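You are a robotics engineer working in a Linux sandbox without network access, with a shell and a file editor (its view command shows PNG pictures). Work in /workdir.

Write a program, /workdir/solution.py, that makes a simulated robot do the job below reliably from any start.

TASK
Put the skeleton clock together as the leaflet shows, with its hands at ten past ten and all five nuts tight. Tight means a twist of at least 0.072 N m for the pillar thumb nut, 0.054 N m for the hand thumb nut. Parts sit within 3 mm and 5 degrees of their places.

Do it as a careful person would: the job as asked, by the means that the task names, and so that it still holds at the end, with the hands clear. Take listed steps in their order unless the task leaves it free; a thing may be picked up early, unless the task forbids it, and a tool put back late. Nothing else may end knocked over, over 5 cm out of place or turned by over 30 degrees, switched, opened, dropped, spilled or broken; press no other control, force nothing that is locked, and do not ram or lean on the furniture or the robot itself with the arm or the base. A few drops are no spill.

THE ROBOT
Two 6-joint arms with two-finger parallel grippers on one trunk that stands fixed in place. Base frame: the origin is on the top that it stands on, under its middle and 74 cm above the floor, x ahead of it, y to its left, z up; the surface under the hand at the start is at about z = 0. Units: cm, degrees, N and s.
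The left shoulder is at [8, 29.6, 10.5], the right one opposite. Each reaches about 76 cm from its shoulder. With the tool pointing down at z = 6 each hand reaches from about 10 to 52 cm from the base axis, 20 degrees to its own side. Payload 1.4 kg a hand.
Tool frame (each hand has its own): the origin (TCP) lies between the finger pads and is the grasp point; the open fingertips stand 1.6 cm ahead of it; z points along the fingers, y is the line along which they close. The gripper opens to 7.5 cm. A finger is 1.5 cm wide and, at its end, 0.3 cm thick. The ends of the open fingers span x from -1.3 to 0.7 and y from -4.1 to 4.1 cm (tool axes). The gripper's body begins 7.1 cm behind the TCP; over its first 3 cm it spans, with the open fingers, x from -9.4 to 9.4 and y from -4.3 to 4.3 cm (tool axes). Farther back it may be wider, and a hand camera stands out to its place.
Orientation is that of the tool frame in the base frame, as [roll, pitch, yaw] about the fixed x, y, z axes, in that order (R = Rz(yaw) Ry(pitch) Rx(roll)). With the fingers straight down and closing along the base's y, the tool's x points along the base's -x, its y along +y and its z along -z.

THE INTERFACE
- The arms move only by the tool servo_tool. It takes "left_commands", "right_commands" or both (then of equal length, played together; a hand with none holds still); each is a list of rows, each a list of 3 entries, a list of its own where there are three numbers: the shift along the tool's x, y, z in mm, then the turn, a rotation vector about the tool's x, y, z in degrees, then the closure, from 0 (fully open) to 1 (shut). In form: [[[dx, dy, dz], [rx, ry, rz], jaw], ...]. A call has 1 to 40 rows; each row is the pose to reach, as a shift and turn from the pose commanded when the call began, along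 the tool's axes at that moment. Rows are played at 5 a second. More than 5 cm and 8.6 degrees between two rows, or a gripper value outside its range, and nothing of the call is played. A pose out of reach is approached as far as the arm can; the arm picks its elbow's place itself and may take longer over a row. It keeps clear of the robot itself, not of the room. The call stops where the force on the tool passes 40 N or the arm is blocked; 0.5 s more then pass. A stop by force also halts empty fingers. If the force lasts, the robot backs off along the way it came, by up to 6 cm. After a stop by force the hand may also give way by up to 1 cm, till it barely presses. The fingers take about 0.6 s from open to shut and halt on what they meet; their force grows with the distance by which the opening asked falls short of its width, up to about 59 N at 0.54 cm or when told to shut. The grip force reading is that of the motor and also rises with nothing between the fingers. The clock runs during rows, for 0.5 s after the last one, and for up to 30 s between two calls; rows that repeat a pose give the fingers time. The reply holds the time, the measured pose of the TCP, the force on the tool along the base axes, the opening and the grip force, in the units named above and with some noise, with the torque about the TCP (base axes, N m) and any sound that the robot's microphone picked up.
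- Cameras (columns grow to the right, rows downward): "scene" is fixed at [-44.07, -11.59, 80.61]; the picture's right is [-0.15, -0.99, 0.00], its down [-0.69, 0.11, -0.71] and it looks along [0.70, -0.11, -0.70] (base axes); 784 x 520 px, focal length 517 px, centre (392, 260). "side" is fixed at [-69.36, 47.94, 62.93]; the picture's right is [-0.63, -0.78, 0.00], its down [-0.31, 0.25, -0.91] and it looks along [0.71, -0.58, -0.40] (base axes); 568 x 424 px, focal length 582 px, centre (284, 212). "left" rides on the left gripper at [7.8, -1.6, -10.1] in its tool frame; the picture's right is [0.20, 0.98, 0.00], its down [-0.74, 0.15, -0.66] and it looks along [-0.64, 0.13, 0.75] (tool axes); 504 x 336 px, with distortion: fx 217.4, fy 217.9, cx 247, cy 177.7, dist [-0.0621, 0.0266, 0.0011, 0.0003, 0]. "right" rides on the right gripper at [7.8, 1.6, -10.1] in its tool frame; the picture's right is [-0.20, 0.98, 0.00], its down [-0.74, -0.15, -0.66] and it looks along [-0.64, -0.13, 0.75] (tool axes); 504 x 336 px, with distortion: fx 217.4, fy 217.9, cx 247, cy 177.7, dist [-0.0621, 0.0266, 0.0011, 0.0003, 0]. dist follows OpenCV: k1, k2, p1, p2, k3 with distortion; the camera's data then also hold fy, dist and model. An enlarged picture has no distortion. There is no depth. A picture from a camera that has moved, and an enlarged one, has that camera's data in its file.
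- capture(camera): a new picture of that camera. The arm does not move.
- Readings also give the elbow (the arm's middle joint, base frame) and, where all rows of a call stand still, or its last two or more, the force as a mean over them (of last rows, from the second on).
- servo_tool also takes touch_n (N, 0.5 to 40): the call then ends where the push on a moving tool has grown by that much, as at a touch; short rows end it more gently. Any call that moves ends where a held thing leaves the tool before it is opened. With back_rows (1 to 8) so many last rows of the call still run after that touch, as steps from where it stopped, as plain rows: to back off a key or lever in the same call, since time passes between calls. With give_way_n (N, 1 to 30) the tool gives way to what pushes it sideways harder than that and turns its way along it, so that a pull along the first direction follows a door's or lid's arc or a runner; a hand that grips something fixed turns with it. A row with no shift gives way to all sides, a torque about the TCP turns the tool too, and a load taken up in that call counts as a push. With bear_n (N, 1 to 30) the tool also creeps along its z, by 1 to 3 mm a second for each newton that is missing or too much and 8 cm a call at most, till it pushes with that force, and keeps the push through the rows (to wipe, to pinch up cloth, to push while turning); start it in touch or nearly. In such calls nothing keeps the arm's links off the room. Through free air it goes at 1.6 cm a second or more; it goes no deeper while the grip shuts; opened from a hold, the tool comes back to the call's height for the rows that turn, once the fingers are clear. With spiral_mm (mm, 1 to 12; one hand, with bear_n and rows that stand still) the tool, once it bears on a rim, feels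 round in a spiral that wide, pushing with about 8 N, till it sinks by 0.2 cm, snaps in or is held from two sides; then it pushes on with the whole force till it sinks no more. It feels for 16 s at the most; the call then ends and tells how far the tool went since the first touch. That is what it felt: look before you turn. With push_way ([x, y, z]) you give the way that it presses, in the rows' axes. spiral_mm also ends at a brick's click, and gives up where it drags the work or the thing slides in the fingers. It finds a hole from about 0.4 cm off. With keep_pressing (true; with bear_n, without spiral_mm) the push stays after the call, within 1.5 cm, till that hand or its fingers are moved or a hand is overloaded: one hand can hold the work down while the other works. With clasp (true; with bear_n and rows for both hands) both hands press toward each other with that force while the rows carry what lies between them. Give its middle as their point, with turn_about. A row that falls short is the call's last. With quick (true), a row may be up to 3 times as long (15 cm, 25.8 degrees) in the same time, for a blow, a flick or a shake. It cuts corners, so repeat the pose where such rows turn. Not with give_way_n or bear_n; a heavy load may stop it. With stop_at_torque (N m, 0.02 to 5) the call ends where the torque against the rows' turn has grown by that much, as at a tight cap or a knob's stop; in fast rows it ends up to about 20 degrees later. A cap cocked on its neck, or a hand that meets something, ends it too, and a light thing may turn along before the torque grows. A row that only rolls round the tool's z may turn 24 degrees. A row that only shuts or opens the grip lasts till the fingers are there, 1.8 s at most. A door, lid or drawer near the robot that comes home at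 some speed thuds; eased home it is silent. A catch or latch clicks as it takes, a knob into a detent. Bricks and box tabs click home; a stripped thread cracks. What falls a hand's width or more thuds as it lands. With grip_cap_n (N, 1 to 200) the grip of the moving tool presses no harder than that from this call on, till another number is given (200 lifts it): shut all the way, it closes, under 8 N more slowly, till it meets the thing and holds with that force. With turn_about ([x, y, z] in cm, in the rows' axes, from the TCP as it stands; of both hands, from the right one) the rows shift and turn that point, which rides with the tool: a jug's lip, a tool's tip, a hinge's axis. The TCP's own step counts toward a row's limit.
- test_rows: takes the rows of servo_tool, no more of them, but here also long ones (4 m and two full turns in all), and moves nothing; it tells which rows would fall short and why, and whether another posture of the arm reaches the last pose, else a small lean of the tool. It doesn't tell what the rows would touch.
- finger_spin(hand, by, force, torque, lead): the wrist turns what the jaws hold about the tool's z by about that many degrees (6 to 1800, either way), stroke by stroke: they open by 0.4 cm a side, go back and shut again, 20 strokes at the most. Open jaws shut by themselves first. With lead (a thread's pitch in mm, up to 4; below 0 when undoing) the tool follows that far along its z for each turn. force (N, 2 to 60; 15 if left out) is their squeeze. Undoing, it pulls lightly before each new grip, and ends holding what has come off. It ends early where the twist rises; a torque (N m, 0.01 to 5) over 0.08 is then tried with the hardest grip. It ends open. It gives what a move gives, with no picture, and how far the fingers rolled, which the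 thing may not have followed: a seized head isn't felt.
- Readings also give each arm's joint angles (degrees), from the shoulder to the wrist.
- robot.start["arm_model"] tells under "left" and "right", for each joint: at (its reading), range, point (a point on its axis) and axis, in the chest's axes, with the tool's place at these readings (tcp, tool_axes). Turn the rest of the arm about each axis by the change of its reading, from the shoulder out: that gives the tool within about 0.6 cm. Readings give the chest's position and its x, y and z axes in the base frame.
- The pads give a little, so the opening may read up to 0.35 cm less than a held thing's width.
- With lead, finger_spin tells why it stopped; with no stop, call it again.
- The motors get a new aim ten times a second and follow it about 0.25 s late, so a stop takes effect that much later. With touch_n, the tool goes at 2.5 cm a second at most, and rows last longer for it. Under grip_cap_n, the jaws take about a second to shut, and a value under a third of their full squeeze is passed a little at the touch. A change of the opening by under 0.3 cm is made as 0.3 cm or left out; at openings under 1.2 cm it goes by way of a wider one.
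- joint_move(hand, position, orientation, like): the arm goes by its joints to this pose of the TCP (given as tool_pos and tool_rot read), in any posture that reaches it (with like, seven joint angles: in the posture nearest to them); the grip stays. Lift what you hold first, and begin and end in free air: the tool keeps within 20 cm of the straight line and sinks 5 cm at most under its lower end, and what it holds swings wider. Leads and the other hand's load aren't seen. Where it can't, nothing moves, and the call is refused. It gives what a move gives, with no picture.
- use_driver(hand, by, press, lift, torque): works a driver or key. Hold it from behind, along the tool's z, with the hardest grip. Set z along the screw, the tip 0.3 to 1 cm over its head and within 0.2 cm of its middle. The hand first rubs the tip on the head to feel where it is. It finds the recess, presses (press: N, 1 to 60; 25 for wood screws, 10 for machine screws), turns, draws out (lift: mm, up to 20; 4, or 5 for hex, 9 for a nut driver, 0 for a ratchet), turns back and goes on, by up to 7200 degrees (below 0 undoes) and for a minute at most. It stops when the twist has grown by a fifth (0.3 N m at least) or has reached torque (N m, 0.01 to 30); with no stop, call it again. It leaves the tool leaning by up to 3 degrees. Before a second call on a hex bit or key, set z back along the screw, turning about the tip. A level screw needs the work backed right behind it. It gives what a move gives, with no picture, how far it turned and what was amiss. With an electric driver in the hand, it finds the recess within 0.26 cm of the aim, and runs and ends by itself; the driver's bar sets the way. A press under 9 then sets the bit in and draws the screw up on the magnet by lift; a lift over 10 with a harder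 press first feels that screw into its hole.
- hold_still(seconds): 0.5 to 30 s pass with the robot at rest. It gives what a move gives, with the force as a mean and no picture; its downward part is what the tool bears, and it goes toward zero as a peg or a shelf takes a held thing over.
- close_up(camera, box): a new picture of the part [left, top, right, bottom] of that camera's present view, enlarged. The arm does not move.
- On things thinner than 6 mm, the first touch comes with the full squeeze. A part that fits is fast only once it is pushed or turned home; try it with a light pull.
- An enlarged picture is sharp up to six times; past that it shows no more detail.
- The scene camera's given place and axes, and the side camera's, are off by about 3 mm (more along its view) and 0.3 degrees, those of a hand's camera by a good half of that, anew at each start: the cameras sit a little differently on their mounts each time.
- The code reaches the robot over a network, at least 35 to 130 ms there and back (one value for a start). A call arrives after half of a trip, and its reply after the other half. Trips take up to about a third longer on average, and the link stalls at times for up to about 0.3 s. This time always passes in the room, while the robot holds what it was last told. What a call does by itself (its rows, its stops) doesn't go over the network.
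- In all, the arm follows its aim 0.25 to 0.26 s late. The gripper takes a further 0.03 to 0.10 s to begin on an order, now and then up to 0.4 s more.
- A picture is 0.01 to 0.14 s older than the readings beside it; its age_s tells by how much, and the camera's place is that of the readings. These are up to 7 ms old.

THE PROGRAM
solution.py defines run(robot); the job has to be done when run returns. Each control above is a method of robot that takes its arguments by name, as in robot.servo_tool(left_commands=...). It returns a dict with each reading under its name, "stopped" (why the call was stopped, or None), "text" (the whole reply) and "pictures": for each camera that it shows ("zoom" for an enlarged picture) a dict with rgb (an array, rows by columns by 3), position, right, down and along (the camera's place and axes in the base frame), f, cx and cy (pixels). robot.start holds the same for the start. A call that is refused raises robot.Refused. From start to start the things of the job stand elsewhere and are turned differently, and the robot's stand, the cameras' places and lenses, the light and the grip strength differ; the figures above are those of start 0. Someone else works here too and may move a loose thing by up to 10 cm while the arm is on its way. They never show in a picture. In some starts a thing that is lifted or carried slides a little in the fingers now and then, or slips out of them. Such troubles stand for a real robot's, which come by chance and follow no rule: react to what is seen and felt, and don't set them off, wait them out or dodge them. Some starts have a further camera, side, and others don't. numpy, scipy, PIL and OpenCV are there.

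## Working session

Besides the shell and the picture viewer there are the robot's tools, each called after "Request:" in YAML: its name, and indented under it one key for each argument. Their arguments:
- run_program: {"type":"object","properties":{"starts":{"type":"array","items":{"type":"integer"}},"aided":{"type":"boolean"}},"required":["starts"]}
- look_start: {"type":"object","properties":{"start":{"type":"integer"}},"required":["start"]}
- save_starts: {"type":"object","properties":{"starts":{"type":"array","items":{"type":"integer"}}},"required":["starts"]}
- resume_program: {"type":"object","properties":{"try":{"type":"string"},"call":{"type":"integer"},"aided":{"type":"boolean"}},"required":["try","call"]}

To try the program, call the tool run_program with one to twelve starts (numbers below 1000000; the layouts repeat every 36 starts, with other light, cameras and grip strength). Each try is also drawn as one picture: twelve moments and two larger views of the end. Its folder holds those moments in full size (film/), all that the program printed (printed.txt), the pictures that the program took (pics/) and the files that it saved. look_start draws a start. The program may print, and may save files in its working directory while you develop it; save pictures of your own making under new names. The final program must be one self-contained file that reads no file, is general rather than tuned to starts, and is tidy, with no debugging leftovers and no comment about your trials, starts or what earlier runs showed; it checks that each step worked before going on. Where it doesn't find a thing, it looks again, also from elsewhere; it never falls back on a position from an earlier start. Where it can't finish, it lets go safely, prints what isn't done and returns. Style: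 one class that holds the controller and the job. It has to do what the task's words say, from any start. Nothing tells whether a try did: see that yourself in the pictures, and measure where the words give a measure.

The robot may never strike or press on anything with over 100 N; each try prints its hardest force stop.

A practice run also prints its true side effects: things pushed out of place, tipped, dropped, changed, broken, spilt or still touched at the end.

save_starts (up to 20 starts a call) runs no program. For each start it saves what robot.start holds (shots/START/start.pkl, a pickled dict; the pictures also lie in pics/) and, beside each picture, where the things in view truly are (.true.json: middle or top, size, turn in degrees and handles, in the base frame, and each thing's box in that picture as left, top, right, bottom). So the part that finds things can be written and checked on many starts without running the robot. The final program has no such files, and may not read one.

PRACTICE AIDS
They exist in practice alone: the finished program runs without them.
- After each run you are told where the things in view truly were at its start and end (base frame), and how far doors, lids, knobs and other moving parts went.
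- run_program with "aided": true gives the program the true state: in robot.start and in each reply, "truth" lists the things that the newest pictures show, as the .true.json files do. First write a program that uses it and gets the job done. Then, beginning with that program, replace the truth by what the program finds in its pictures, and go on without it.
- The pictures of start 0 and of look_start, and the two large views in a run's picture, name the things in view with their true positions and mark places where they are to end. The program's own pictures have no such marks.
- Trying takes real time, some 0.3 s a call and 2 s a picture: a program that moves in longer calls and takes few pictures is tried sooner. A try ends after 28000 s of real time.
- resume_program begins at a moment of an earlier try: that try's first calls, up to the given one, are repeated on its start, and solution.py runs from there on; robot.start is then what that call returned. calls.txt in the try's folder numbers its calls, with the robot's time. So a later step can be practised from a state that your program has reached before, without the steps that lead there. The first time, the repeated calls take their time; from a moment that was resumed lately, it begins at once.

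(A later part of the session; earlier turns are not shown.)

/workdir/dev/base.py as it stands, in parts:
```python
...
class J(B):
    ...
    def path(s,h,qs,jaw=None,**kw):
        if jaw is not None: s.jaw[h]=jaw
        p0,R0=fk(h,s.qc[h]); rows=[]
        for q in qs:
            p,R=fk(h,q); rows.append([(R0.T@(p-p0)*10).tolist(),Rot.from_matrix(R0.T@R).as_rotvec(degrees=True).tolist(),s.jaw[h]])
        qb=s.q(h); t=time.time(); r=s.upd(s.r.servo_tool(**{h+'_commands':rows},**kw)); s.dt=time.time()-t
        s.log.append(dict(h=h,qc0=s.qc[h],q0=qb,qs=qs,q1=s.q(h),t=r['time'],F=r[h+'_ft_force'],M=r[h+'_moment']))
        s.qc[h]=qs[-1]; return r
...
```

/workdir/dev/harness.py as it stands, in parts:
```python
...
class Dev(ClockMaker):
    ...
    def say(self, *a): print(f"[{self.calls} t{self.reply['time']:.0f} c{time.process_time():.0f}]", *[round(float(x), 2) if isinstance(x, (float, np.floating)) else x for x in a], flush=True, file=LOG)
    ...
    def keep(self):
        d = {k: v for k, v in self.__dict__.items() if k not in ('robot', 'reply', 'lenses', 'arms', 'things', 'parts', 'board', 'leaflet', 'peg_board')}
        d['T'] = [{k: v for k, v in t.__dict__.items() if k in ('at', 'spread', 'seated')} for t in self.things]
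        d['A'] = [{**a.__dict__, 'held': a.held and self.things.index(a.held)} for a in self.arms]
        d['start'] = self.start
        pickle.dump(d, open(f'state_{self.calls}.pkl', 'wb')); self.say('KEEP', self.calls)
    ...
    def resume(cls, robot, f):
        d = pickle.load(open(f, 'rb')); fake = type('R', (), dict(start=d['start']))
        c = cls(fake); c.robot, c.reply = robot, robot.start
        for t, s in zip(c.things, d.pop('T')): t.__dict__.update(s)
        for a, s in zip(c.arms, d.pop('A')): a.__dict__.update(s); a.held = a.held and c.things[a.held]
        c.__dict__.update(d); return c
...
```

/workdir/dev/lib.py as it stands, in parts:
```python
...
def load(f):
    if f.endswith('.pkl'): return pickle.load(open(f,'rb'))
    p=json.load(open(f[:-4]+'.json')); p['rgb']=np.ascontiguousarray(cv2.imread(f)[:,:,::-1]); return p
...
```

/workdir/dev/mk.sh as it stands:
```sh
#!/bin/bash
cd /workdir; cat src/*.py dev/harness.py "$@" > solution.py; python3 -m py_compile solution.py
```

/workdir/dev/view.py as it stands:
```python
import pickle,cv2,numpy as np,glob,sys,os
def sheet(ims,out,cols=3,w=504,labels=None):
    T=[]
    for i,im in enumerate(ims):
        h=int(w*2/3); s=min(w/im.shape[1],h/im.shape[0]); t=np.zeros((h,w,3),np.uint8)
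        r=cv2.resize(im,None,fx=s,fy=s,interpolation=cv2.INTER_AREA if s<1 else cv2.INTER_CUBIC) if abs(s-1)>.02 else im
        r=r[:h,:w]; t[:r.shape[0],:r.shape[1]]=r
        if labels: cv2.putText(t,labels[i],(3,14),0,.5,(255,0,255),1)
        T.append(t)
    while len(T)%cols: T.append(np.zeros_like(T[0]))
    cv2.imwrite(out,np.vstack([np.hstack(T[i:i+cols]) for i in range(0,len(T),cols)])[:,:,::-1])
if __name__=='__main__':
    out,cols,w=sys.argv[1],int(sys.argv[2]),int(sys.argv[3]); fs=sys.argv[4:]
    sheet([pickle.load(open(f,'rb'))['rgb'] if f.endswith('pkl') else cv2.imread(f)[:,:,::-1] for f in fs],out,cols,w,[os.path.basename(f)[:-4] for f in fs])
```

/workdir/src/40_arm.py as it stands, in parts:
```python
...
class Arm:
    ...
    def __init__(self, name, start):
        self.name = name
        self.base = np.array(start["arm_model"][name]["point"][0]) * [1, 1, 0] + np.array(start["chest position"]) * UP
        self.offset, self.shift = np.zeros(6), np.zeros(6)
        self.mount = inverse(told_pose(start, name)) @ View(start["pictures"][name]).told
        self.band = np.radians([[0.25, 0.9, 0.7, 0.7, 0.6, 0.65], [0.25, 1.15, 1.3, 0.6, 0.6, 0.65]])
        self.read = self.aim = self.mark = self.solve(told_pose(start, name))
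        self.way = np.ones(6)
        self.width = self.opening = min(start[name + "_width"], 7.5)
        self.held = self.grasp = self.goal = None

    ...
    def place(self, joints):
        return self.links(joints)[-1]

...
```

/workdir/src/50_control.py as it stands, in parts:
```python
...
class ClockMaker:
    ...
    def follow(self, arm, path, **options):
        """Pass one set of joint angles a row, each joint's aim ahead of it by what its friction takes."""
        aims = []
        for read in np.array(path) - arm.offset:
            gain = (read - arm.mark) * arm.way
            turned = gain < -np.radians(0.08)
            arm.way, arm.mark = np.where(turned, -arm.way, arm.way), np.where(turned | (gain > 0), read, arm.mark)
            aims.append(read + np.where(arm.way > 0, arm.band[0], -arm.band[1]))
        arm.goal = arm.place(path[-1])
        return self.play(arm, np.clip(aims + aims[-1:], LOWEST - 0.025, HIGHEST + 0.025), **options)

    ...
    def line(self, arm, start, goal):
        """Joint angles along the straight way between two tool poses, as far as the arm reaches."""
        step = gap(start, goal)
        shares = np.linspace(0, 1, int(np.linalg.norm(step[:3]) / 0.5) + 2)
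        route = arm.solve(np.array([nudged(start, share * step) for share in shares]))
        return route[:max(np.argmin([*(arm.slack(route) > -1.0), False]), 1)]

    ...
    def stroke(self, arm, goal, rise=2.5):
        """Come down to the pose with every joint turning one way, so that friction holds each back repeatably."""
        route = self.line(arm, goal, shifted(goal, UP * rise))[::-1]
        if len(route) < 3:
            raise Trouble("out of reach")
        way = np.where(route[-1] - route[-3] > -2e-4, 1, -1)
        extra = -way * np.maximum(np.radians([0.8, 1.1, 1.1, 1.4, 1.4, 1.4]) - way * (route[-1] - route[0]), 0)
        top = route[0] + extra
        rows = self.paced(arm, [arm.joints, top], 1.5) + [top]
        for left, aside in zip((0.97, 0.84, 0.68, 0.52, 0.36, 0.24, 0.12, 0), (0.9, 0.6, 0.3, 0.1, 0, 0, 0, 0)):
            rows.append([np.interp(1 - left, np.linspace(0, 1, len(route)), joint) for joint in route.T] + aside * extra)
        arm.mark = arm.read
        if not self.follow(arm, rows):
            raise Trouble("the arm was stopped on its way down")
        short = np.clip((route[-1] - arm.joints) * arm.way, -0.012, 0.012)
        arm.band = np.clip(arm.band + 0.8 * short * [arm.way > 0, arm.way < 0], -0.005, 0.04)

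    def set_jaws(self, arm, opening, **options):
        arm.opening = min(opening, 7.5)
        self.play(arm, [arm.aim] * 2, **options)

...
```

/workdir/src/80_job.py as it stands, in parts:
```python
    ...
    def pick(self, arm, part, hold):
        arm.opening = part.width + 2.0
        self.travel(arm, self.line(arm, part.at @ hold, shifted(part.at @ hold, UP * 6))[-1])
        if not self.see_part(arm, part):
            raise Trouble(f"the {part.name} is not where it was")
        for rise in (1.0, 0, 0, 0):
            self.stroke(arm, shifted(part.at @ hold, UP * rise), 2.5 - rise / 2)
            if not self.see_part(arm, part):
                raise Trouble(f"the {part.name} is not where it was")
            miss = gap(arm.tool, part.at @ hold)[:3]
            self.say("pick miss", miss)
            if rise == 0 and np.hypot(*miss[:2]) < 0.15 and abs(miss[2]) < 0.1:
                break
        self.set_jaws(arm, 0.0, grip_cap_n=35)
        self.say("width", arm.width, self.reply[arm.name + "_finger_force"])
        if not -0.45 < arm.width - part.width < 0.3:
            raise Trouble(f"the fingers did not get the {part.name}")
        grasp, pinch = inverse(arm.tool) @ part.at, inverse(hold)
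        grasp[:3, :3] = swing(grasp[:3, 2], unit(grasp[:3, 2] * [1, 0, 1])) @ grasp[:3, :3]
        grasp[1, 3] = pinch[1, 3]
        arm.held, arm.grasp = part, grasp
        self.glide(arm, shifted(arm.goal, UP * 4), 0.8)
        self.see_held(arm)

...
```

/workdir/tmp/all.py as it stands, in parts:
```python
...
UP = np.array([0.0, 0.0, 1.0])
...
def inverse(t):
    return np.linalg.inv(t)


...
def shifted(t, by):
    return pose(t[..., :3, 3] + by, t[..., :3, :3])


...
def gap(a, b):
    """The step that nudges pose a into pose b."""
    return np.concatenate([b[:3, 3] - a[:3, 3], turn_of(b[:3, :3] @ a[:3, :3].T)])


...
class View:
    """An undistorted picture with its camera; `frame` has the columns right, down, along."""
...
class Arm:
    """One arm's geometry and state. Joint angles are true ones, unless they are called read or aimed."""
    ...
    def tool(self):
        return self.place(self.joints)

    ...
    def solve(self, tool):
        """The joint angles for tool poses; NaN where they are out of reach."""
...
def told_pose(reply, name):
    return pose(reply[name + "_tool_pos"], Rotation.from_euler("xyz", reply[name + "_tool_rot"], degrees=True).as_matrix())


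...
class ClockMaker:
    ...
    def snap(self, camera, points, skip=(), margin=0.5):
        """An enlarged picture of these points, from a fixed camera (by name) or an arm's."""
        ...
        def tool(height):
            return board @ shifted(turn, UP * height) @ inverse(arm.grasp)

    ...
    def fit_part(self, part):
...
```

Request:
run_program:
  starts: [29]
  aided: true

```text
start 29: the program ran to its end; ended at 106 s after 64 calls; force stops 0; side effects: sc barrel is still touched; picture: runs/016_start29/film.png
truly, at the start (base frame, cm): clock backboard middle [23.6, 0.8, 6.3], turned -87.0 degrees; mainspring barrel middle [28.9, 42.1, 1.4], turned 93.0 degrees; large clock wheel middle [44.9, 16.7, 2.8], turned -33.0 degrees; copper clock wheel middle [40.5, -7.2, 1.9], turned 45.0 degrees; escape wheel middle [36.0, 38.7, 2.2], turned -107.0 degrees; clock anchor middle [43.6, 6.8, 2.2], turned 34.0 degrees; clock front plate middle [23.4, -20.2, 1.2], turned -47.0 degrees; cannon pinion middle [25.4, 29.0, 1.4], turned -176.0 degrees; minute wheel middle [24.0, 14.1, 0.7], turned -111.0 degrees; hour wheel middle [33.0, 28.5, 2.1], turned -143.0 degrees; clock dial middle [27.1, -38.0, 1.3], turned -27.0 degrees; hour hand middle [53.4, -33.6, 0.4], turned -149.0 degrees; minute hand middle [52.8, -48.0, 0.4], turned -148.0 degrees; pillar thumb nut middle [47.5, -12.1, 0.5], turned 33.0 degrees; pillar thumb nut middle [36.3, 0.6, 0.5], turned -166.0 degrees; pillar thumb nut middle [44.3, -19.0, 0.5], turned -35.0 degrees
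truly, at the end (base frame, cm): clock backboard middle [23.6, 0.8, 6.3], turned -87.0 degrees; mainspring barrel middle [22.8, 3.9, 7.1], turned -12.0 degrees; large clock wheel middle [44.9, 16.7, 2.8], turned -33.0 degrees; copper clock wheel middle [40.5, -7.2, 1.9], turned 45.0 degrees; escape wheel middle [36.0, 38.7, 2.2], turned -107.0 degrees; clock anchor middle [43.6, 6.8, 2.2], turned 34.0 degrees; clock front plate middle [23.4, -20.2, 1.2], turned -47.0 degrees; cannon pinion middle [25.4, 29.0, 1.4], turned -176.0 degrees; minute wheel middle [24.0, 14.1, 0.7], turned -111.0 degrees; hour wheel middle [33.0, 28.5, 2.1], turned -143.0 degrees; clock dial middle [27.1, -38.0, 1.3], turned -27.0 degrees; hour hand middle [53.4, -33.6, 0.4], turned -149.0 degrees; minute hand middle [52.8, -48.0, 0.4], turned -148.0 degrees; pillar thumb nut middle [47.5, -12.1, 0.5], turned 33.0 degrees; pillar thumb nut middle [36.3, 0.6, 0.5], turned -166.0 degrees; pillar thumb nut middle [44.3, -19.0, 0.5], turned -35.0 degrees
FAILED Trouble('the barrel does not go onto its pin') ['run:1251', 'fit_part:1180', 'thread:1163']
```

```bash
cd /workdir && cut -c1-220 $(ls -d runs/* | tail -1)/log.txt | head -90
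```

```text
[0 t0 c0] layout 29 missing ['pillar nut 4', 'hand nut']
[8 t13 c1]   see board 0.68 [-0.13 -0.22  0.66 -0.16  0.3  -0.67]
[11 t19 c1]   see board 0.7 [ 0.54 -0.26  0.41 -0.57 -0.63 -0.08]
[13 t24 c1]   see board 0.7 [ 0.12 -0.13  0.08 -0.26  0.1   0.47]
[15 t28 c1]   see board 0.7 [ 0.11 -0.09  0.22 -0.48  0.06  0.44]
[15 t28 c1] offset [-0.04  0.8   1.06 -1.09  0.23  0.31] [ 0.1  -0.05 -0.18  0.07 -0.13  0.05] [0.7  0.37 0.42 0.29 0.27 0.4 ]
[20 t39 c2]   see board 0.68 [-0.5   0.17  0.27 -0.61 -0.06  1.14]
[23 t44 c2]   see board 0.71 [ 0.5   0.02  0.44  0.5  -0.33 -0.11]
[25 t46 c2]   see board 0.7 [ 0.08  0.32  0.33  0.61 -0.13 -0.53]
[27 t50 c2]   see board 0.7 [-0.02  0.29  0.15  0.22  0.14  0.14]
[27 t50 c2] offset [-0.85  0.76  0.79 -0.95  0.6  -0.05] [ 0.24  0.2  -0.14 -0.1  -0.07 -0.03] [0.27 0.35 0.43 0.34 0.24 0.4 ]
[28 t55 c2] KEEP 28
[28 t55 c2] plan barrel left True [23.07  4.03  2.27] 16.0 [ 27.74  -4.96  39.45 -50.43   1.45   5.06] [-56.38   4.89  24.15 -44.45  -4.28 -15.  ]
[30 t58 c3]   see barrel 0.73 [-0.62  0.25 -0.64  1.03  1.01  0.06]
[32 t61 c3]   see barrel 0.7 [-0.14  0.    0.05  0.35  0.14  0.08]
[32 t61 c3] pick miss [-0.03  0.04 -0.87]
[34 t65 c3]   see barrel 0.72 [-0.01 -0.01 -0.    0.11  0.05 -0.02]
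[34 t65 c3] pick miss [ 0.07  0.06 -0.01]
[35 t67 c3] width 1.14 32.7
[37 t69 c3]   see held 0.69 [ 0.09  0.03  0.   -0.16  0.01 -0.03]
[39 t76 c3]   see board 0.68 [-0.18 -0.07 -0.02 -0.2   0.07  0.13]
[40 t76 c3]   see held 0.53 [-0.    0.03  0.02  0.35 -0.17  0.07]
[40 t76 c3] off [-0.09  0.21  5.66 -0.01  0.75 -0.2 ] [0.5, 0.2, -0.4]
[42 t80 c3]   see board 0.71 [ 0.05  0.14 -0.03 -0.06  0.06  0.33]
[43 t80 c3]   see held 0.59 [-0.01 -0.03 -0.02 -0.14  0.49 -0.14]
[43 t80 c3] off [ 0.1  -0.07  2.82 -0.5   0.08 -0.58] [0.3, 0.1, -0.5]
[45 t84 c3]   see board 0.71 [ 0.06  0.11 -0.04 -0.05 -0.04  0.3 ]
[46 t84 c3]   see held 0.58 [-0.   -0.   -0.    0.06  0.04 -0.  ]
[46 t84 c3] off [ 0.08  0.08  3.12 -0.19  0.14 -0.  ] [0.2, -0.6, -0.4]
[48 t87 c4]   see board 0.72 [ 0.05  0.09 -0.02 -0.04 -0.05  0.22]
[49 t87 c4]   see held 0.56 [-0.    0.    0.    0.    0.05 -0.01]
[49 t87 c4] off [ 0.04  0.11  3.04  0.04  0.01 -0.15] [0.0, -0.4, -0.3]
[51 t91 c4]   see board 0.71 [ 0.04  0.05 -0.02 -0.07 -0.03  0.16]
[52 t91 c4]   see held 0.57 [-0.    0.    0.    0.02  0.01  0.  ]
[52 t91 c4] off [ 0.13  0.15  3.05  0.09 -0.46  0.04] [0.2, 0.1, 0.6]
[54 t95 c4]   see board 0.71 [ 0.03  0.05 -0.02 -0.06 -0.    0.13]
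[55 t95 c4]   see held 0.56 [-0.   -0.   -0.    0.03 -0.02  0.01]
[55 t95 c4] off [ 0.12  0.1   3.11  0.09 -0.15  0.09] [-0.7, 0.2, 0.4]
[57 t98 c4]   see board 0.72 [ 0.02  0.02  0.   -0.05 -0.01  0.1 ]
[58 t98 c4]   see held 0.57 [ 0.    0.   -0.    0.01  0.01 -0.  ]
[58 t98 c4] off [ 0.13  0.11  3.08 -0.08 -0.18 -0.16] [-0.6, -0.6, -0.4]
[60 t102 c4]   see board 0.72 [ 0.02  0.05 -0.02 -0.02 -0.01  0.06]
[61 t102 c4]   see held 0.55 [-0.    0.01  0.   -0.01 -0.03  0.01]
[61 t102 c4] off [ 0.13  0.09  3.04  0.16 -0.08 -0.05] [-0.3, -0.5, 0.4]
[63 t106 c4]   see board 0.71 [ 0.02  0.04 -0.01 -0.04 -0.01  0.05]
[64 t106 c4]   see held 0.57 [ 0.   -0.   -0.   -0.01  0.01 -0.  ]
[64 t106 c4] off [ 0.07  0.13  3.04  0.04 -0.19 -0.15] [-0.1, -0.5, 0.2]
Traceback (most recent call last):
  File "solution.py", line 1196, in run
    try: f(robot); print('done')
         ~^^^^^^^
  File "solution.py", line 1251, in run
    c.keep(); c.fit_part(p)
              ~~~~~~~~~~^^^
  File "solution.py", line 1180, in fit_part
    off = self.thread(arm, inverse(self.board.at) @ at)
  File "solution.py", line 1163, in thread
    raise Trouble(f"the {part.name} does not go onto its pin")
<run_path>.Trouble: the barrel does not go onto its pin
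```

```bash
cd /workdir && python3 - <<'E'
import pickle,numpy as np,glob
np.set_printoptions(precision=2,suppress=True,linewidth=200)
for f in sorted(glob.glob('runs/016_start29/o/*.pkl'))[14:]:
    d=pickle.load(open(f,'rb')); print(f[-8:-4],d['name'],np.degrees(d['reads'][0]),np.degrees(d['joints'][0]-d['reads'][0]))
E
python3 dev/view.py tmp/a.png 3 520 runs/016_start29/o/00{08,30,34,37,63,64}.jpg
```

```text
0042 board [-56.65   2.71  18.32 -37.23  -4.68 -14.99] [ 0.44  0.6   1.2  -1.02  0.21  0.04]
0043 held [-56.63   2.71  18.33 -37.26  -4.69 -15.  ] [ 0.36  0.64  1.13 -0.99  0.25  0.06]
0045 board [-56.6    2.52  17.91 -36.9   -4.18 -14.5 ] [ 0.36  0.64  1.13 -0.99  0.25  0.06]
0046 held [-56.6    2.52  17.91 -36.9   -4.18 -14.5 ] [ 0.32  0.65  1.09 -0.96  0.27  0.07]
0048 board [-56.64   2.21  18.39 -37.32  -4.03 -14.65] [ 0.32  0.65  1.09 -0.96  0.27  0.07]
0049 held [-56.63   2.2   18.42 -37.35  -4.03 -14.65] [ 0.29  0.67  1.06 -0.95  0.27  0.08]
0051 board [-56.5    1.97  18.74 -37.91  -4.25 -14.53] [ 0.29  0.67  1.06 -0.95  0.27  0.08]
0052 held [-56.5    1.97  18.74 -37.92  -4.25 -14.53] [ 0.26  0.68  1.04 -0.93  0.28  0.09]
0054 board [-56.63   2.13  18.39 -37.45  -4.1  -14.39] [ 0.26  0.68  1.04 -0.93  0.28  0.09]
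0055 held [-56.64   2.14  18.38 -37.46  -4.1  -14.38] [ 0.25  0.68  1.03 -0.92  0.28  0.09]
0057 board [-56.55   2.23  18.29 -37.39  -4.33 -14.66] [ 0.25  0.68  1.03 -0.92  0.28  0.09]
0058 held [-56.55   2.23  18.31 -37.42  -4.33 -14.66] [ 0.24  0.69  1.02 -0.92  0.29  0.09]
0060 board [-56.72   2.19  18.5  -37.57  -4.03 -14.48] [ 0.24  0.69  1.02 -0.92  0.29  0.09]
0061 held [-56.72   2.19  18.51 -37.57  -4.02 -14.48] [ 0.23  0.69  1.01 -0.91  0.29  0.1 ]
0063 board [-56.49   2.06  18.58 -37.54  -4.25 -14.75] [ 0.23  0.69  1.01 -0.91  0.29  0.1 ]
0064 held [-56.47   2.08  18.6  -37.58  -4.26 -14.77] [ 0.22  0.7   1.   -0.91  0.29  0.1 ]
```

View /workdir/tmp/a.png

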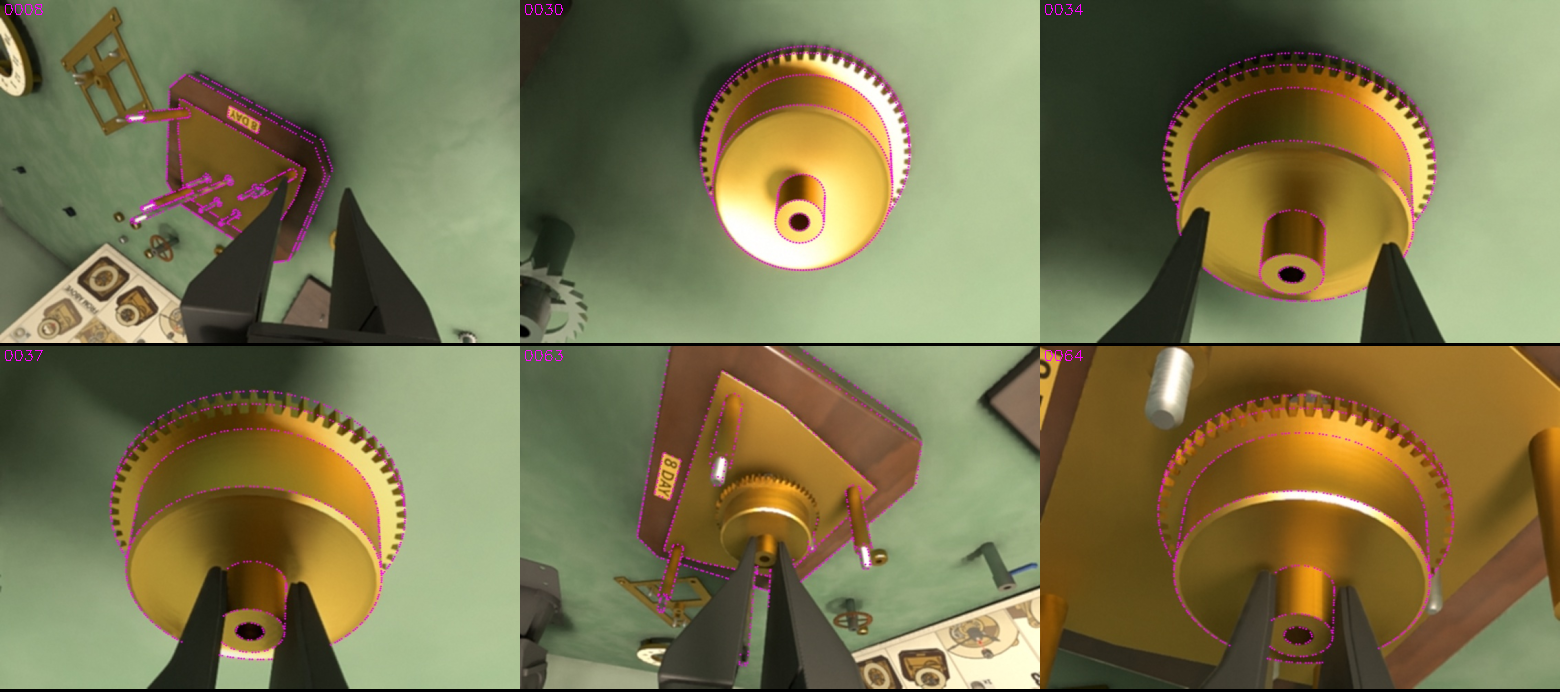

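```bash
cd /workdir && cat > dev/p2.py <<'E'
@guard
def run(robot):
    c=Dev.resume(robot,'/workdir/runs/016_start29/state_28.pkl')
    st=c.stroke
    def stroke(arm,goal,rise=2.5):
        st(arm,goal,rise); g=arm.solve(goal); e=np.degrees(g-arm.joints); p=arm.tool[:3,3]-goal[:3,3]
        c.snap(arm,[goal[:3,3]])
        c.say('  way',arm.way,'reply',e,p,'pic',np.degrees(g-arm.joints),arm.tool[:3,3]-goal[:3,3],'band',np.degrees(np.where(arm.way>0,*arm.band)))
    c.stroke=stroke
    c.fit_part(c.parts[0])
E
dev/mk.sh dev/p2.py
```

```text
(no output)
```

Request:
resume_program:
  try: "016_start29"
  call: 28
  aided: true

```text
start 29: the program ran to its end; ended at 107 s after 46 calls; force stops 0; side effects: sc barrel is still touched; picture: runs/017_start29/film.png
truly, at the start (base frame, cm): clock backboard middle [23.6, 0.8, 6.3], turned -87.0 degrees; mainspring barrel middle [28.9, 42.1, 1.4], turned 93.0 degrees; large clock wheel middle [44.9, 16.7, 2.8], turned -33.0 degrees; copper clock wheel middle [40.5, -7.2, 1.9], turned 45.0 degrees; escape wheel middle [36.0, 38.7, 2.2], turned -107.0 degrees; clock anchor middle [43.6, 6.8, 2.2], turned 34.0 degrees; clock front plate middle [23.4, -20.2, 1.2], turned -47.0 degrees; cannon pinion middle [25.4, 29.0, 1.4], turned -176.0 degrees; minute wheel middle [24.0, 14.1, 0.7], turned -111.0 degrees; hour wheel middle [33.0, 28.5, 2.1], turned -143.0 degrees; clock dial middle [27.1, -38.0, 1.3], turned -27.0 degrees; hour hand middle [53.4, -33.6, 0.4], turned -149.0 degrees; minute hand middle [52.8, -48.0, 0.4], turned -148.0 degrees; pillar thumb nut middle [47.5, -12.1, 0.5], turned 33.0 degrees; pillar thumb nut middle [36.3, 0.6, 0.5], turned -166.0 degrees; pillar thumb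 nut middle [44.3, -19.0, 0.5], turned -35.0 degrees
truly, at the end (base frame, cm): clock backboard middle [23.6, 0.8, 6.3], turned -87.0 degrees; mainspring barrel middle [22.8, 3.9, 7.1], turned -12.0 degrees; large clock wheel middle [44.9, 16.7, 2.8], turned -33.0 degrees; copper clock wheel middle [40.5, -7.2, 1.9], turned 45.0 degrees; escape wheel middle [36.0, 38.7, 2.2], turned -107.0 degrees; clock anchor middle [43.6, 6.8, 2.2], turned 34.0 degrees; clock front plate middle [23.4, -20.2, 1.2], turned -47.0 degrees; cannon pinion middle [25.4, 29.0, 1.4], turned -176.0 degrees; minute wheel middle [24.0, 14.1, 0.7], turned -111.0 degrees; hour wheel middle [33.0, 28.5, 2.1], turned -143.0 degrees; clock dial middle [27.1, -38.0, 1.3], turned -27.0 degrees; hour hand middle [53.4, -33.6, 0.4], turned -149.0 degrees; minute hand middle [52.8, -48.0, 0.4], turned -148.0 degrees; pillar thumb nut middle [47.5, -12.1, 0.5], turned 33.0 degrees; pillar thumb nut middle [36.3, 0.6, 0.5], turned -166.0 degrees; pillar thumb nut middle [44.3, -19.0, 0.5], turned -35.0 degrees
FAILED Trouble('the barrel does not go onto its pin') ['run:1252', 'fit_part:1180', 'thread:1163']
```

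```bash
cd /workdir && grep -v " see " $(ls -d runs/* | tail -1)/log.txt | cut -c1-260 | head -32; head -35 runs/016_start29/calls.txt | tail -12
```

```text
[28 t55 c1] plan barrel left True [23.07  4.03  2.27] 16.0 [ 27.74  -4.96  39.45 -50.43   1.45   5.06] [-56.38   4.89  24.15 -44.45  -4.28 -15.  ]
[32 t61 c1]   way [ 1.  1.  1. -1.  1.  1.] reply [-0.03 -0.38  0.11 -0.01 -0.05 -0.06] [ 0.    0.03 -0.1 ] pic [ 0.03 -0.12 -0.15  0.09 -0.08 -0.03] [-0.06 -0.02 -0.12] band [0.22 0.6  0.79 0.61 0.56 0.6 ]
[33 t61 c1] pick miss [-0.07  0.01 -0.84]
[35 t65 c1]   way [ 1.  1.  1. -1.  1.  1.] reply [ 0.09  0.03 -0.08 -0.09 -0.12 -0.09] [-0.07 -0.05 -0.03] pic [ 0.24  0.27 -0.32 -0.05 -0.22 -0.15] [-0.13 -0.12 -0.03] band [0.3  0.62 0.72 0.68 0.46 0.53]
[36 t65 c1] pick miss [0.11 0.07 0.04]
[37 t67 c1] width 1.14 32.6
[42 t76 c2] off [-0.06  0.24  5.64  0.13  0.65 -0.19] [1.0, 0.6, -1.1]
[44 t80 c2]   way [ 1.  1.  1. -1.  1.  1.] reply [-0.09  0.04 -0.34  0.01  0.17  0.17] [-0.08  0.14 -0.14] pic [-0.16 -0.04 -0.2   0.15  0.18  0.2 ] [ 0.02  0.05 -0.11] band [0.22 0.65 0.45 0.67 0.59 0.66]
[46 t80 c2] off [ 0.1  -0.15  2.91 -0.78 -0.21 -0.69] [-0.7, 0.6, 0.6]
[48 t84 c2]   way [ 1.  1.  1. -1.  1.  1.] reply [-0.04 -0.01  0.07 -0.16  0.01 -0.16] [-0.02  0.03  0.03] pic [-0.17 -0.28  0.41 -0.13  0.08 -0.01] [ 0.13 -0.07  0.05] band [0.19 0.64 0.51 0.8  0.6  0.53]
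[50 t84 c2] off [ 0.08  0.11  3.11 -0.26 -0.01  0.13] [0.1, 0.0, -0.4]
[52 t88 c2]   way [ 1.  1.  1. -1.  1.  1.] reply [-0.06 -0.05 -0.02 -0.02  0.06  0.03] [ 0.01  0.02 -0.03] pic [-0.13 -0.22  0.21  0.06  0.1   0.14] [ 0.11 -0.07 -0.01] band [0.15 0.6  0.5  0.81 0.65 0.56]
[54 t88 c2] off [ 0.1   0.11  3.02  0.1   0.04 -0.02] [0.5, -1.0, -0.4]
[56 t91 c2]   way [ 1.  1.  1. -1.  1.  1.] reply [-0.01 -0.04  0.08 -0.1   0.06  0.21] [0.   0.   0.02] pic [-0.13 -0.18  0.3  -0.02  0.13  0.34] [ 0.12 -0.08  0.05] band [0.14 0.57 0.56 0.9  0.7  0.72]
[58 t91 c2] off [ 0.13  0.12  3.11 -0.08 -0.18 -0.25] [0.4, -0.1, 0.9]
[60 t95 c2]   way [ 1.  1.  1. -1.  1.  1.] reply [-0.05 -0.01 -0.06  0.05 -0.05  0.03] [ 0.03  0.03 -0.03] pic [-0.19 -0.19  0.14  0.13  0.07  0.24] [ 0.15 -0.05 -0.02] band [0.1  0.56 0.52 0.85 0.66 0.75]
[62 t95 c2] off [ 0.04  0.15  3.04  0.13 -0.05  0.04] [-0.9, -0.4, 1.0]
[64 t99 c2]   way [ 1.  1.  1. -1.  1.  1.] reply [ 0.18  0.17 -0.02 -0.04 -0.2  -0.27] [-0.07 -0.01  0.07] pic [ 0.08  0.01  0.22  0.03 -0.13 -0.14] [ 0.05 -0.11  0.11] band [0.25 0.69 0.5  0.89 0.5  0.53]
[66 t99 c3] off [ 0.14  0.05  3.13  0.28 -0.16  0.07] [-0.2, -0.2, -0.7]
[68 t103 c3]   way [ 1.  1.  1. -1.  1.  1.] reply [-0.04  0.02 -0.17  0.2   0.02  0.08] [ 0.02  0.01 -0.06] pic [-0.15 -0.14  0.05  0.27  0.11  0.19] [ 0.13 -0.08 -0.03] band [0.22 0.71 0.37 0.73 0.52 0.6 ]
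[70 t103 c3] off [ 0.1   0.16  3.04  0.01 -0.16 -0.09] [-0.1, -1.3, 0.2]
[72 t107 c3]   way [ 1.  1.  1. -1.  1.  1.] reply [-0.09 -0.06  0.07 -0.12  0.1   0.07] [ 0.01  0.03 -0.  ] pic [-0.27 -0.3   0.4  -0.13  0.19  0.22] [ 0.16 -0.06  0.04] band [0.14 0.66 0.42 0.83 0.6  0.65]
[74 t107 c3] off [ 0.06  0.11  3.09 -0.14 -0.05  0.01] [0.1, -0.7, -0.2]
Traceback (most recent call last):
  File "solution.py", line 1196, in run
    try: f(robot); print('done')
         ~^^^^^^^
  File "solution.py", line 1252, in run
    c.fit_part(c.parts[0])
    ~~~~~~~~~~^^^^^^^^^^^^
  File "solution.py", line 1180, in fit_part
    off = self.thread(arm, inverse(self.board.at) @ at)
24 46.5 s servo_tool
25 46.6 s close_up
26 49.6 s servo_tool
27 49.7 s close_up
28 54.6 s servo_tool
29 57.5 s servo_tool
30 57.6 s close_up
31 61.3 s servo_tool
32 61.4 s close_up
33 64.8 s servo_tool
34 64.9 s close_up
35 66.8 s servo_tool
```

```bash
cd /workdir && cat > tmp/t6.py <<'E'
exec(open('/workdir/dev/lib.py').read())
fs=sorted(glob.glob('runs/016_start29/pics/*.json'))
print(json.load(open([f for f in fs if 'zoom.json' in f][-1])))
st=pickle.load(open('shots/29/start.pkl','rb')); A={h:Arm(h,st) for h in ('left','right')}
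print({k:v for k,v in st['pictures']['left'].items() if k!='rgb'})
for f in fs:
    if 'true' in f: continue
    p=json.load(open(f)); p['rgb']=np.zeros((2,2,3)); h=p['cam']
    if h in A and (h=='left'):
        s=p['state']; m=inverse(told_pose(s,h))@View(p).told; print(f[-14:-5],np.degrees(A[h].solve(told_pose(s,h))).round(),gap(A[h].mount,m)*[1,1,1,57,57,57])
E
python3 tmp/t6.py | cut -c1-1500 | head -24
```

```text
{'position': [18.07, 13.49, 16.95], 'right': [0.869, 0.4916, -0.0564], 'down': [0.3022, -0.437, 0.8472], 'along': [0.3918, -0.7532, -0.5283], 'f': 766.5, 'cx': 244.3, 'cy': 345.8, 'age_s': 0.032}
{'position': array([32.13, 27.79, 21.7 ]), 'right': array([-0.211,  0.978, -0.008]), 'down': array([0.746, 0.166, 0.644]), 'along': array([ 0.631,  0.13 , -0.765]), 'f': 217.4, 'cx': 247.0, 'cy': 177.7, 'fy': 217.9, 'dist': array([-0.062,  0.027,  0.001,  0.   ,  0.   ]), 'model': 'radial', 'age_s': 0.027}Traceback (most recent call last):
  File "/workdir/tmp/t6.py", line 8, in <module>
    p=json.load(open(f)); p['rgb']=np.zeros((2,2,3)); h=p['cam']
                                                        ~^^^^^^^
KeyError: 'cam'
```

```bash
cd /workdir && cat > tmp/t6.py <<'E'
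exec(open('/workdir/dev/lib.py').read())
P,names,poses=pickle.load(open('tmp/board2.pkl','rb'))
st=pickle.load(open('shots/4/start.pkl','rb')); A={h:Arm(h,st) for h in ('left','right')}
for f in names[:16]:
    p=load(f); h=p['cam']; s=p['state']; m=inverse(told_pose(s,h))@View(p).told
    T=View(p).told@inverse(A[h].mount)
    print(h,np.degrees(A[h].solve(told_pose(s,h))).round(),gap(A[h].mount,m)*[1,1,1,57,57,57],'world',T[:3,3]-told_pose(s,h)[:3,3])
E
python3 tmp/t6.py; grep -h "left_joint\|left_tool" runs/01[0-4]*/printed.txt | head -3;  python3 - <<'E'
import pickle
print(pickle.load(open('/workdir/shots/4/start.pkl','rb'))['text'][:900])
E
```

```text
left [-67.   5.  -3.  -8.   3.   9.] [ 0.124  0.026 -0.005 -0.015  0.007 -0.08 ] world [-0.035  0.129 -0.007]
left [-58.   7.  -6.  -5.  -5. -15.] [ 0.146  0.073 -0.005  0.094 -0.088  0.191] world [-0.007  0.129  0.001]
left [-67.   6.  -4.  -6.   3.  -7.] [ 0.124  0.017  0.015 -0.067 -0.068 -0.143] world [ 0.014  0.124 -0.009]
left [-51.   7.  -5.  -5. -11. -24.] [ 0.127  0.047  0.01   0.186 -0.186  0.181] world [-0.032  0.084  0.   ]
left [-70.   2.   1.  -9.   8. -44.] [ 0.198 -0.019  0.023 -0.09  -0.128  0.098] world [ 0.055  0.164 -0.001]
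left [-60.   3.   1.  -9.  -2. -27.] [ 0.152 -0.018  0.012  0.127 -0.137 -0.123] world [-0.03   0.129 -0.01 ]
left [-66.   1.   2. -10.   4. -30.] [ 0.142 -0.033 -0.006 -0.114  0.007  0.05 ] world [-0.004  0.144 -0.005]
left [-68.   1.   1. -10.   6. -15.] [ 0.113  0.008  0.022  0.046 -0.067 -0.076] world [ 0.001  0.102 -0.022]
left [-57.   5.  -3.  -7.  -5. -18.] [ 0.131  0.045 -0.015  0.16  -0.052  0.05 ] world [-0.021  0.12   0.005]
left [-57.   6.  -5.  -5.  -4. -69.] [ 0.138 -0.046 -0.007 -0.006 -0.146  0.103] world [0.018 0.125 0.015]
left [-66.   2.   0.  -9.   3. -18.] [ 0.09  -0.042  0.038 -0.038 -0.065 -0.167] world [-0.019  0.078 -0.037]
left [-73.   7.  -4.  -6.  10.   4.] [ 0.124  0.038  0.015  0.001 -0.062 -0.177] world [ 0.017  0.132 -0.003]
left [-72.  -1.   6. -13.  10. -58.] [ 0.145 -0.008  0.017 -0.015 -0.114  0.134] world [0.059 0.109 0.004]
left [-59.   2.   0.  -9.  -2. -78.] [ 0.162 -0.078  0.025 -0.014 -0.281  0.099] world [0.02 0.14 0.  ]
left [-56.   3.  -0.  -8.  -7. -19.] [ 0.103  0.012 -0.016  0.05  -0.033 -0.108] world [-0.007  0.104  0.005]
left [-65.  -0.   3. -11.   3. -41.] [ 0.188  0.015 -0.008  0.039 -0.133  0.086] world [0.04  0.159 0.013]
left_tool_pos: [45.88, 42.29, 11.83]
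left_tool_rot: [179.9, 14.6, -119.6]
left_joint angles: [-17.2, 30.5, 0.0, 66.3, 72.6, 100.0, 42.3]
time: 0.0
left_tool_pos: [39.68, 29.46, 11.45]
left_tool_rot: [-179.3, -0.8, -179.8]
left_ft_force: [0.5, -0.4, -0.4]
left_moment: [0.02, -0.02, 0.01]
left_width: 7.51
left_finger_force: 0.0
left_joint angles: [0.5, 25.1, 0.0, 76.3, 79.3, 89.3, 0.7]
left_elbow: [19.19, 29.91, 34.41]
right_tool_pos: [39.79, -29.5, 12.18]
right_tool_rot: [179.3, -1.3, 179.7]
right_ft_force: [0.2, 0.3, 0.5]
right_moment: [0.0, -0.02, 0.02]
right_width: 7.51
right_finger_force: 0.1
right_joint angles: [0.4, 26.0, 0.0, 73.5, 81.7, 89.3, 0.8]
right_elbow: [19.6, -29.91, 34.21]
chest position: [0.0, 0.0, 10.5]
chest axes: [[1.0, 0.0, 0.0], [0.0, 1.0, 0.0], [0.0, 0.0, 1.0]]
```

```bash
cd /workdir && python3 - <<'E'
p='src/50_control.py'; s=open(p).read()
s=s.replace('''        arm.goal = arm.place(path[-1])
''','''        arm.goal, arm.landing = arm.place(path[-1]), None
''')
s=s.replace('''        route = self.line(arm, goal, shifted(goal, UP * rise))[::-1]
''','''        if arm.landing is not None:
            short = np.clip((arm.landing - arm.read) * arm.way, -0.012, 0.012)
            arm.band = np.clip(arm.band + 0.8 * short * [arm.way > 0, arm.way < 0], -0.005, 0.04)
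        route = self.line(arm, goal, shifted(goal, UP * rise))[::-1]
''')
s=s.replace('''        short = np.clip((route[-1] - arm.joints) * arm.way, -0.012, 0.012)
        arm.band = np.clip(arm.band + 0.8 * short * [arm.way > 0, arm.way < 0], -0.005, 0.04)
''','''        arm.landing = route[-1] - arm.offset
''')
open(p,'w').write(s)
p='src/40_arm.py'; s=open(p).read()
s=s.replace("self.held = self.grasp = self.goal = None","self.held = self.grasp = self.goal = self.landing = None")
open(p,'w').write(s)
p='src/80_job.py'; s=open(p).read()
s=s.replace('''        self.set_jaws(arm, 0.0, grip_cap_n=35)
''','''        grasp, pinch = inverse(arm.tool) @ part.at, inverse(hold)
        self.set_jaws(arm, 0.0, grip_cap_n=35)
''').replace('''        grasp, pinch = inverse(arm.tool) @ part.at, inverse(hold)
        grasp[:3, :3]''','''        grasp[:3, :3]''')
open(p,'w').write(s)
E
cat > dev/p2.py <<'E'
@guard
def run(robot):
    c=Dev.resume(robot,'/workdir/runs/016_start29/state_28.pkl')
    for p in c.parts[:6]:
        c.keep(); c.fit_part(p)
    c.keep()
E
dev/mk.sh dev/p2.py
```

```text
(no output)
```

Request:
resume_program:
  try: "016_start29"
  call: 28

```text
start 29: the program ran to its end; ended at 308 s after 173 calls; force stops 0; side effects: none; picture: runs/018_start29/film.png
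truly, at the start (base frame, cm): clock backboard middle [23.6, 0.8, 6.3], turned -87.0 degrees; mainspring barrel middle [28.9, 42.1, 1.4], turned 93.0 degrees; large clock wheel middle [44.9, 16.7, 2.8], turned -33.0 degrees; copper clock wheel middle [40.5, -7.2, 1.9], turned 45.0 degrees; escape wheel middle [36.0, 38.7, 2.2], turned -107.0 degrees; clock anchor middle [43.6, 6.8, 2.2], turned 34.0 degrees; clock front plate middle [23.4, -20.2, 1.2], turned -47.0 degrees; cannon pinion middle [25.4, 29.0, 1.4], turned -176.0 degrees; minute wheel middle [24.0, 14.1, 0.7], turned -111.0 degrees; hour wheel middle [33.0, 28.5, 2.1], turned -143.0 degrees; clock dial middle [27.1, -38.0, 1.3], turned -27.0 degrees; hour hand middle [53.4, -33.6, 0.4], turned -149.0 degrees; minute hand middle [52.8, -48.0, 0.4], turned -148.0 degrees; pillar thumb nut middle [47.5, -12.1, 0.5], turned 33.0 degrees; pillar thumb nut middle [36.3, 0.6, 0.5], turned -166.0 degrees; pillar thumb nut middle [44.3, -19.0, 0.5], turned -35.0 degrees
truly, at the end (base frame, cm): clock backboard middle [23.6, 0.8, 6.3], turned -87.0 degrees; mainspring barrel middle [22.7, 4.0, 4.0], turned -12.0 degrees; large clock wheel middle [23.6, 0.8, 4.4], turned -74.0 degrees; copper clock wheel middle [25.1, -1.9, 4.5], turned 33.0 degrees; escape wheel middle [27.0, 0.0, 4.8], turned -129.0 degrees; clock anchor middle [26.9, 2.1, 4.8], turned -88.0 degrees; clock front plate middle [23.6, 0.8, 8.3], turned -87.0 degrees; cannon pinion middle [25.4, 29.0, 1.4], turned -176.0 degrees; minute wheel middle [24.0, 14.1, 0.7], turned -111.0 degrees; hour wheel middle [33.0, 28.5, 2.1], turned -143.0 degrees; clock dial middle [27.1, -38.0, 1.3], turned -27.0 degrees; hour hand middle [53.4, -33.6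, 0.4], turned -149.0 degrees; minute hand middle [52.8, -48.0, 0.4], turned -148.0 degrees; pillar thumb nut middle [47.5, -12.1, 0.5], turned 33.0 degrees; pillar thumb nut middle [36.3, 0.6, 0.5], turned -166.0 degrees; pillar thumb nut middle [44.3, -19.0, 0.5], turned -35.0 degrees
done
```

```bash
cd /workdir && grep -v " see " $(ls -d runs/* | tail -1)/log.txt | cut -c1-200 | head -90
```

```text
[28 t55 c0] KEEP 28
[28 t55 c1] plan barrel left True [23.07  4.03  2.27] 16.0 [ 27.74  -4.96  39.45 -50.43   1.45   5.06] [-56.38   4.89  24.15 -44.45  -4.28 -15.  ]
[32 t61 c1] pick miss [-0.06  0.03 -0.81]
[34 t65 c1] pick miss [ 0.14 -0.01  0.04]
[35 t67 c1] width 1.14 32.6
[40 t76 c1] off [-0.14  0.17  5.61 -0.12  1.03  0.18] [-0.1, 0.7, -0.4]
[43 t80 c2] off [ 0.2  -0.09  2.92 -0.87  0.05 -0.7 ] [-0.9, 0.3, 0.0]
[46 t84 c2] off [-0.12 -0.04  2.94 -0.18  0.23  0.22] [0.2, -0.1, -0.7]
[49 t87 c2] off [-0.05  0.03  3.06  0.23  0.07 -0.2 ] [-0.1, 0.0, 0.3]
[52 t90 c2] off [0.01 0.04 2.13 0.1  0.19 0.26] [-0.5, 0.7, 0.3]
[55 t92 c2] off [-0.01  0.01  0.   -0.03  0.14 -0.31] [0.0, 0.7, 4.1]
[57 t96 c2] KEEP 57
[57 t96 c2] plan large wheel left True [23.98  0.88  2.28] 16.0 [-18.89  26.39  -1.82 -40.57   0.24   0.85] [-58.32  11.07  15.77 -42.81   0.42   1.58]
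[61 t104 c3] pick miss [-0.2   0.21 -1.57]
[63 t107 c3] pick miss [-0.02  0.01 -0.15]
[65 t111 c3] pick miss [ 0.    0.01 -0.04]
[66 t113 c3] width 1.06 29.8
[71 t120 c3] off [ 0.13 -0.18 13.56  0.04  0.09  0.47] [0.0, -0.6, -1.3]
[74 t123 c4] off [ 0.1  -0.09 10.76 -0.31  0.18 -0.65] [1.1, -3.0, 1.3]
[77 t127 c4] off [ 0.05  0.09 10.87  0.09 -0.22  0.05] [1.3, -3.1, 1.4]
[80 t131 c4] off [ 0.05 -0.04 10.75 -0.04 -0.12  0.09] [2.1, -2.0, 2.2]
[83 t133 c4] off [-0.01 -0.    9.99  0.06 -0.29  0.5 ] [0.6, -2.6, 2.5]
[86 t139 c4] off [-0.04  0.   -0.01 -0.67  0.2   0.32] [0.1, 0.3, 7.3]
[88 t145 c4] KEEP 88
[88 t145 c5] plan copper wheel left True [25.44 -1.75  2.29] 24.0 [-47.3   41.49 -23.38 -42.09   0.93   2.1 ] [-58.63  10.06  17.08 -51.09   0.68   1.69]
[92 t152 c5] pick miss [ 0.05  0.07 -0.99]
[94 t155 c5] pick miss [-0.    0.   -0.03]
[95 t157 c5] width 1.1 27.8
[100 t163 c6] off [-0.27  0.28  5.76  0.23  0.33  0.41] [1.3, -2.4, 1.8]
[103 t167 c6] off [ 0.05 -0.09  2.78 -0.31  0.58 -0.39] [-0.9, 0.5, 1.2]
[106 t171 c6] off [-0.05 -0.03  3.01 -0.12 -0.26 -0.12] [-0.5, 0.2, 0.1]
[109 t173 c6] off [-0.03 -0.01  2.11 -0.24 -0.05 -0.13] [-0.5, 0.0, 1.2]
[112 t176 c6] off [-0.05 -0.01 -0.01 -0.11  0.04  0.28] [-0.4, 0.9, 4.6]
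[114 t180 c6] KEEP 114
[114 t180 c7] plan anchor left True [27.21  2.76  2.29] 16.0 [-33.05  38.41 -21.28 -19.41  15.84  81.74] [-51.74  11.58  12.74 -39.35  -5.49 -19.34]
[118 t189 c7] pick miss [-0.08  0.12 -1.29]
[120 t192 c7] pick miss [-0.06 -0.01 -0.05]
[121 t194 c7] width 1.06 30.2
[126 t204 c7] off [-0.05  0.16  5.56  0.19  0.27  0.33] [1.1, -2.2, 0.7]
[129 t208 c8] off [ 0.02  0.04  2.87 -0.04 -0.3  -0.87] [-0.1, 0.6, 0.5]
[132 t210 c8] off [-0.07 -0.    1.87 -0.12 -0.38 -1.08] [0.1, -0.4, 0.6]
[135 t212 c8] off [-0.12 -0.04  0.1  -0.61  0.27 -0.54] [-0.7, 0.2, 7.0]
[137 t217 c8] KEEP 137
[137 t217 c8] plan escape wheel left True [27.39  0.14  2.29] 16.0 [ 16.23   5.46  25.27 -46.7   -0.89  -3.11] [-54.94  17.4    5.15 -34.34  10.77  41.9 ]
[141 t225 c9] pick miss [ 0.15 -0.13 -0.93]
[143 t228 c9] pick miss [-0.05 -0.02  0.08]
[144 t230 c9] width 1.03 30.7
[149 t239 c9] off [-0.04  0.32  5.76  0.01 -0.03  0.58] [-1.2, 2.2, -1.6]
[152 t242 c9] off [ 0.04 -0.03  2.87  0.08  0.34 -0.24] [-0.7, 1.0, 0.6]
[155 t246 c9] off [ 0.09 -0.03  3.17 -0.07 -0.49 -0.11] [0.1, 0.3, 0.4]
[158 t250 c10] off [0.07 0.02 3.07 0.24 0.24 0.  ] [-0.1, 0.1, 0.9]
[161 t254 c10] off [-0.02  0.01  3.03 -0.17 -0.24 -0.08] [-0.4, -0.7, 0.9]
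[164 t256 c10] off [-0.01 -0.    2.11 -0.49 -0.32  0.09] [0.0, -0.2, 0.5]
[167 t259 c10] off [ 0.01 -0.04 -0.03 -0.6  -0.36  0.48] [-0.9, -1.0, 6.3]
[169 t263 c10] KEEP 169
[169 t263 c11] plan front plate left True [23.97  0.86  6.79] 24.0 [-72.31  50.5  -33.62 -38.81  10.01  23.36] [-55.6    4.48  18.53 -43.75 -12.35 -29.25]
[173 t271 c11] pick miss [ 0.06  0.15 -1.4 ]
[175 t274 c11] pick miss [-0.07  0.05 -0.06]
[176 t276 c11] width 1.33 33.9
[181 t284 c12] off [-0.3  -0.3   8.69  0.01  1.   -0.35] [0.8, -1.9, -0.1]
[184 t287 c12] off [-0.19  0.05  6.08 -0.54  0.52  0.05] [1.6, -1.2, 0.7]
[187 t291 c12] off [-0.07  0.02  6.3  -0.16  0.19  0.08] [0.9, -2.2, 0.5]
[190 t295 c12] off [-0.    0.    6.3   0.24  0.26  0.05] [1.1, -2.5, -0.4]
[193 t297 c12] off [0.   0.02 5.35 0.21 0.31 0.19] [2.1, -2.7, -0.4]
[196 t300 c13] off [ 0.04  0.04  1.12 -0.36  0.97  0.52] [-0.6, -0.9, -0.9]
[199 t302 c13] off [-0.05 -0.05  0.05 -0.04 -0.07  0.28] [-0.5, 1.1, 8.6]
[201 t308 c13] KEEP 201
```

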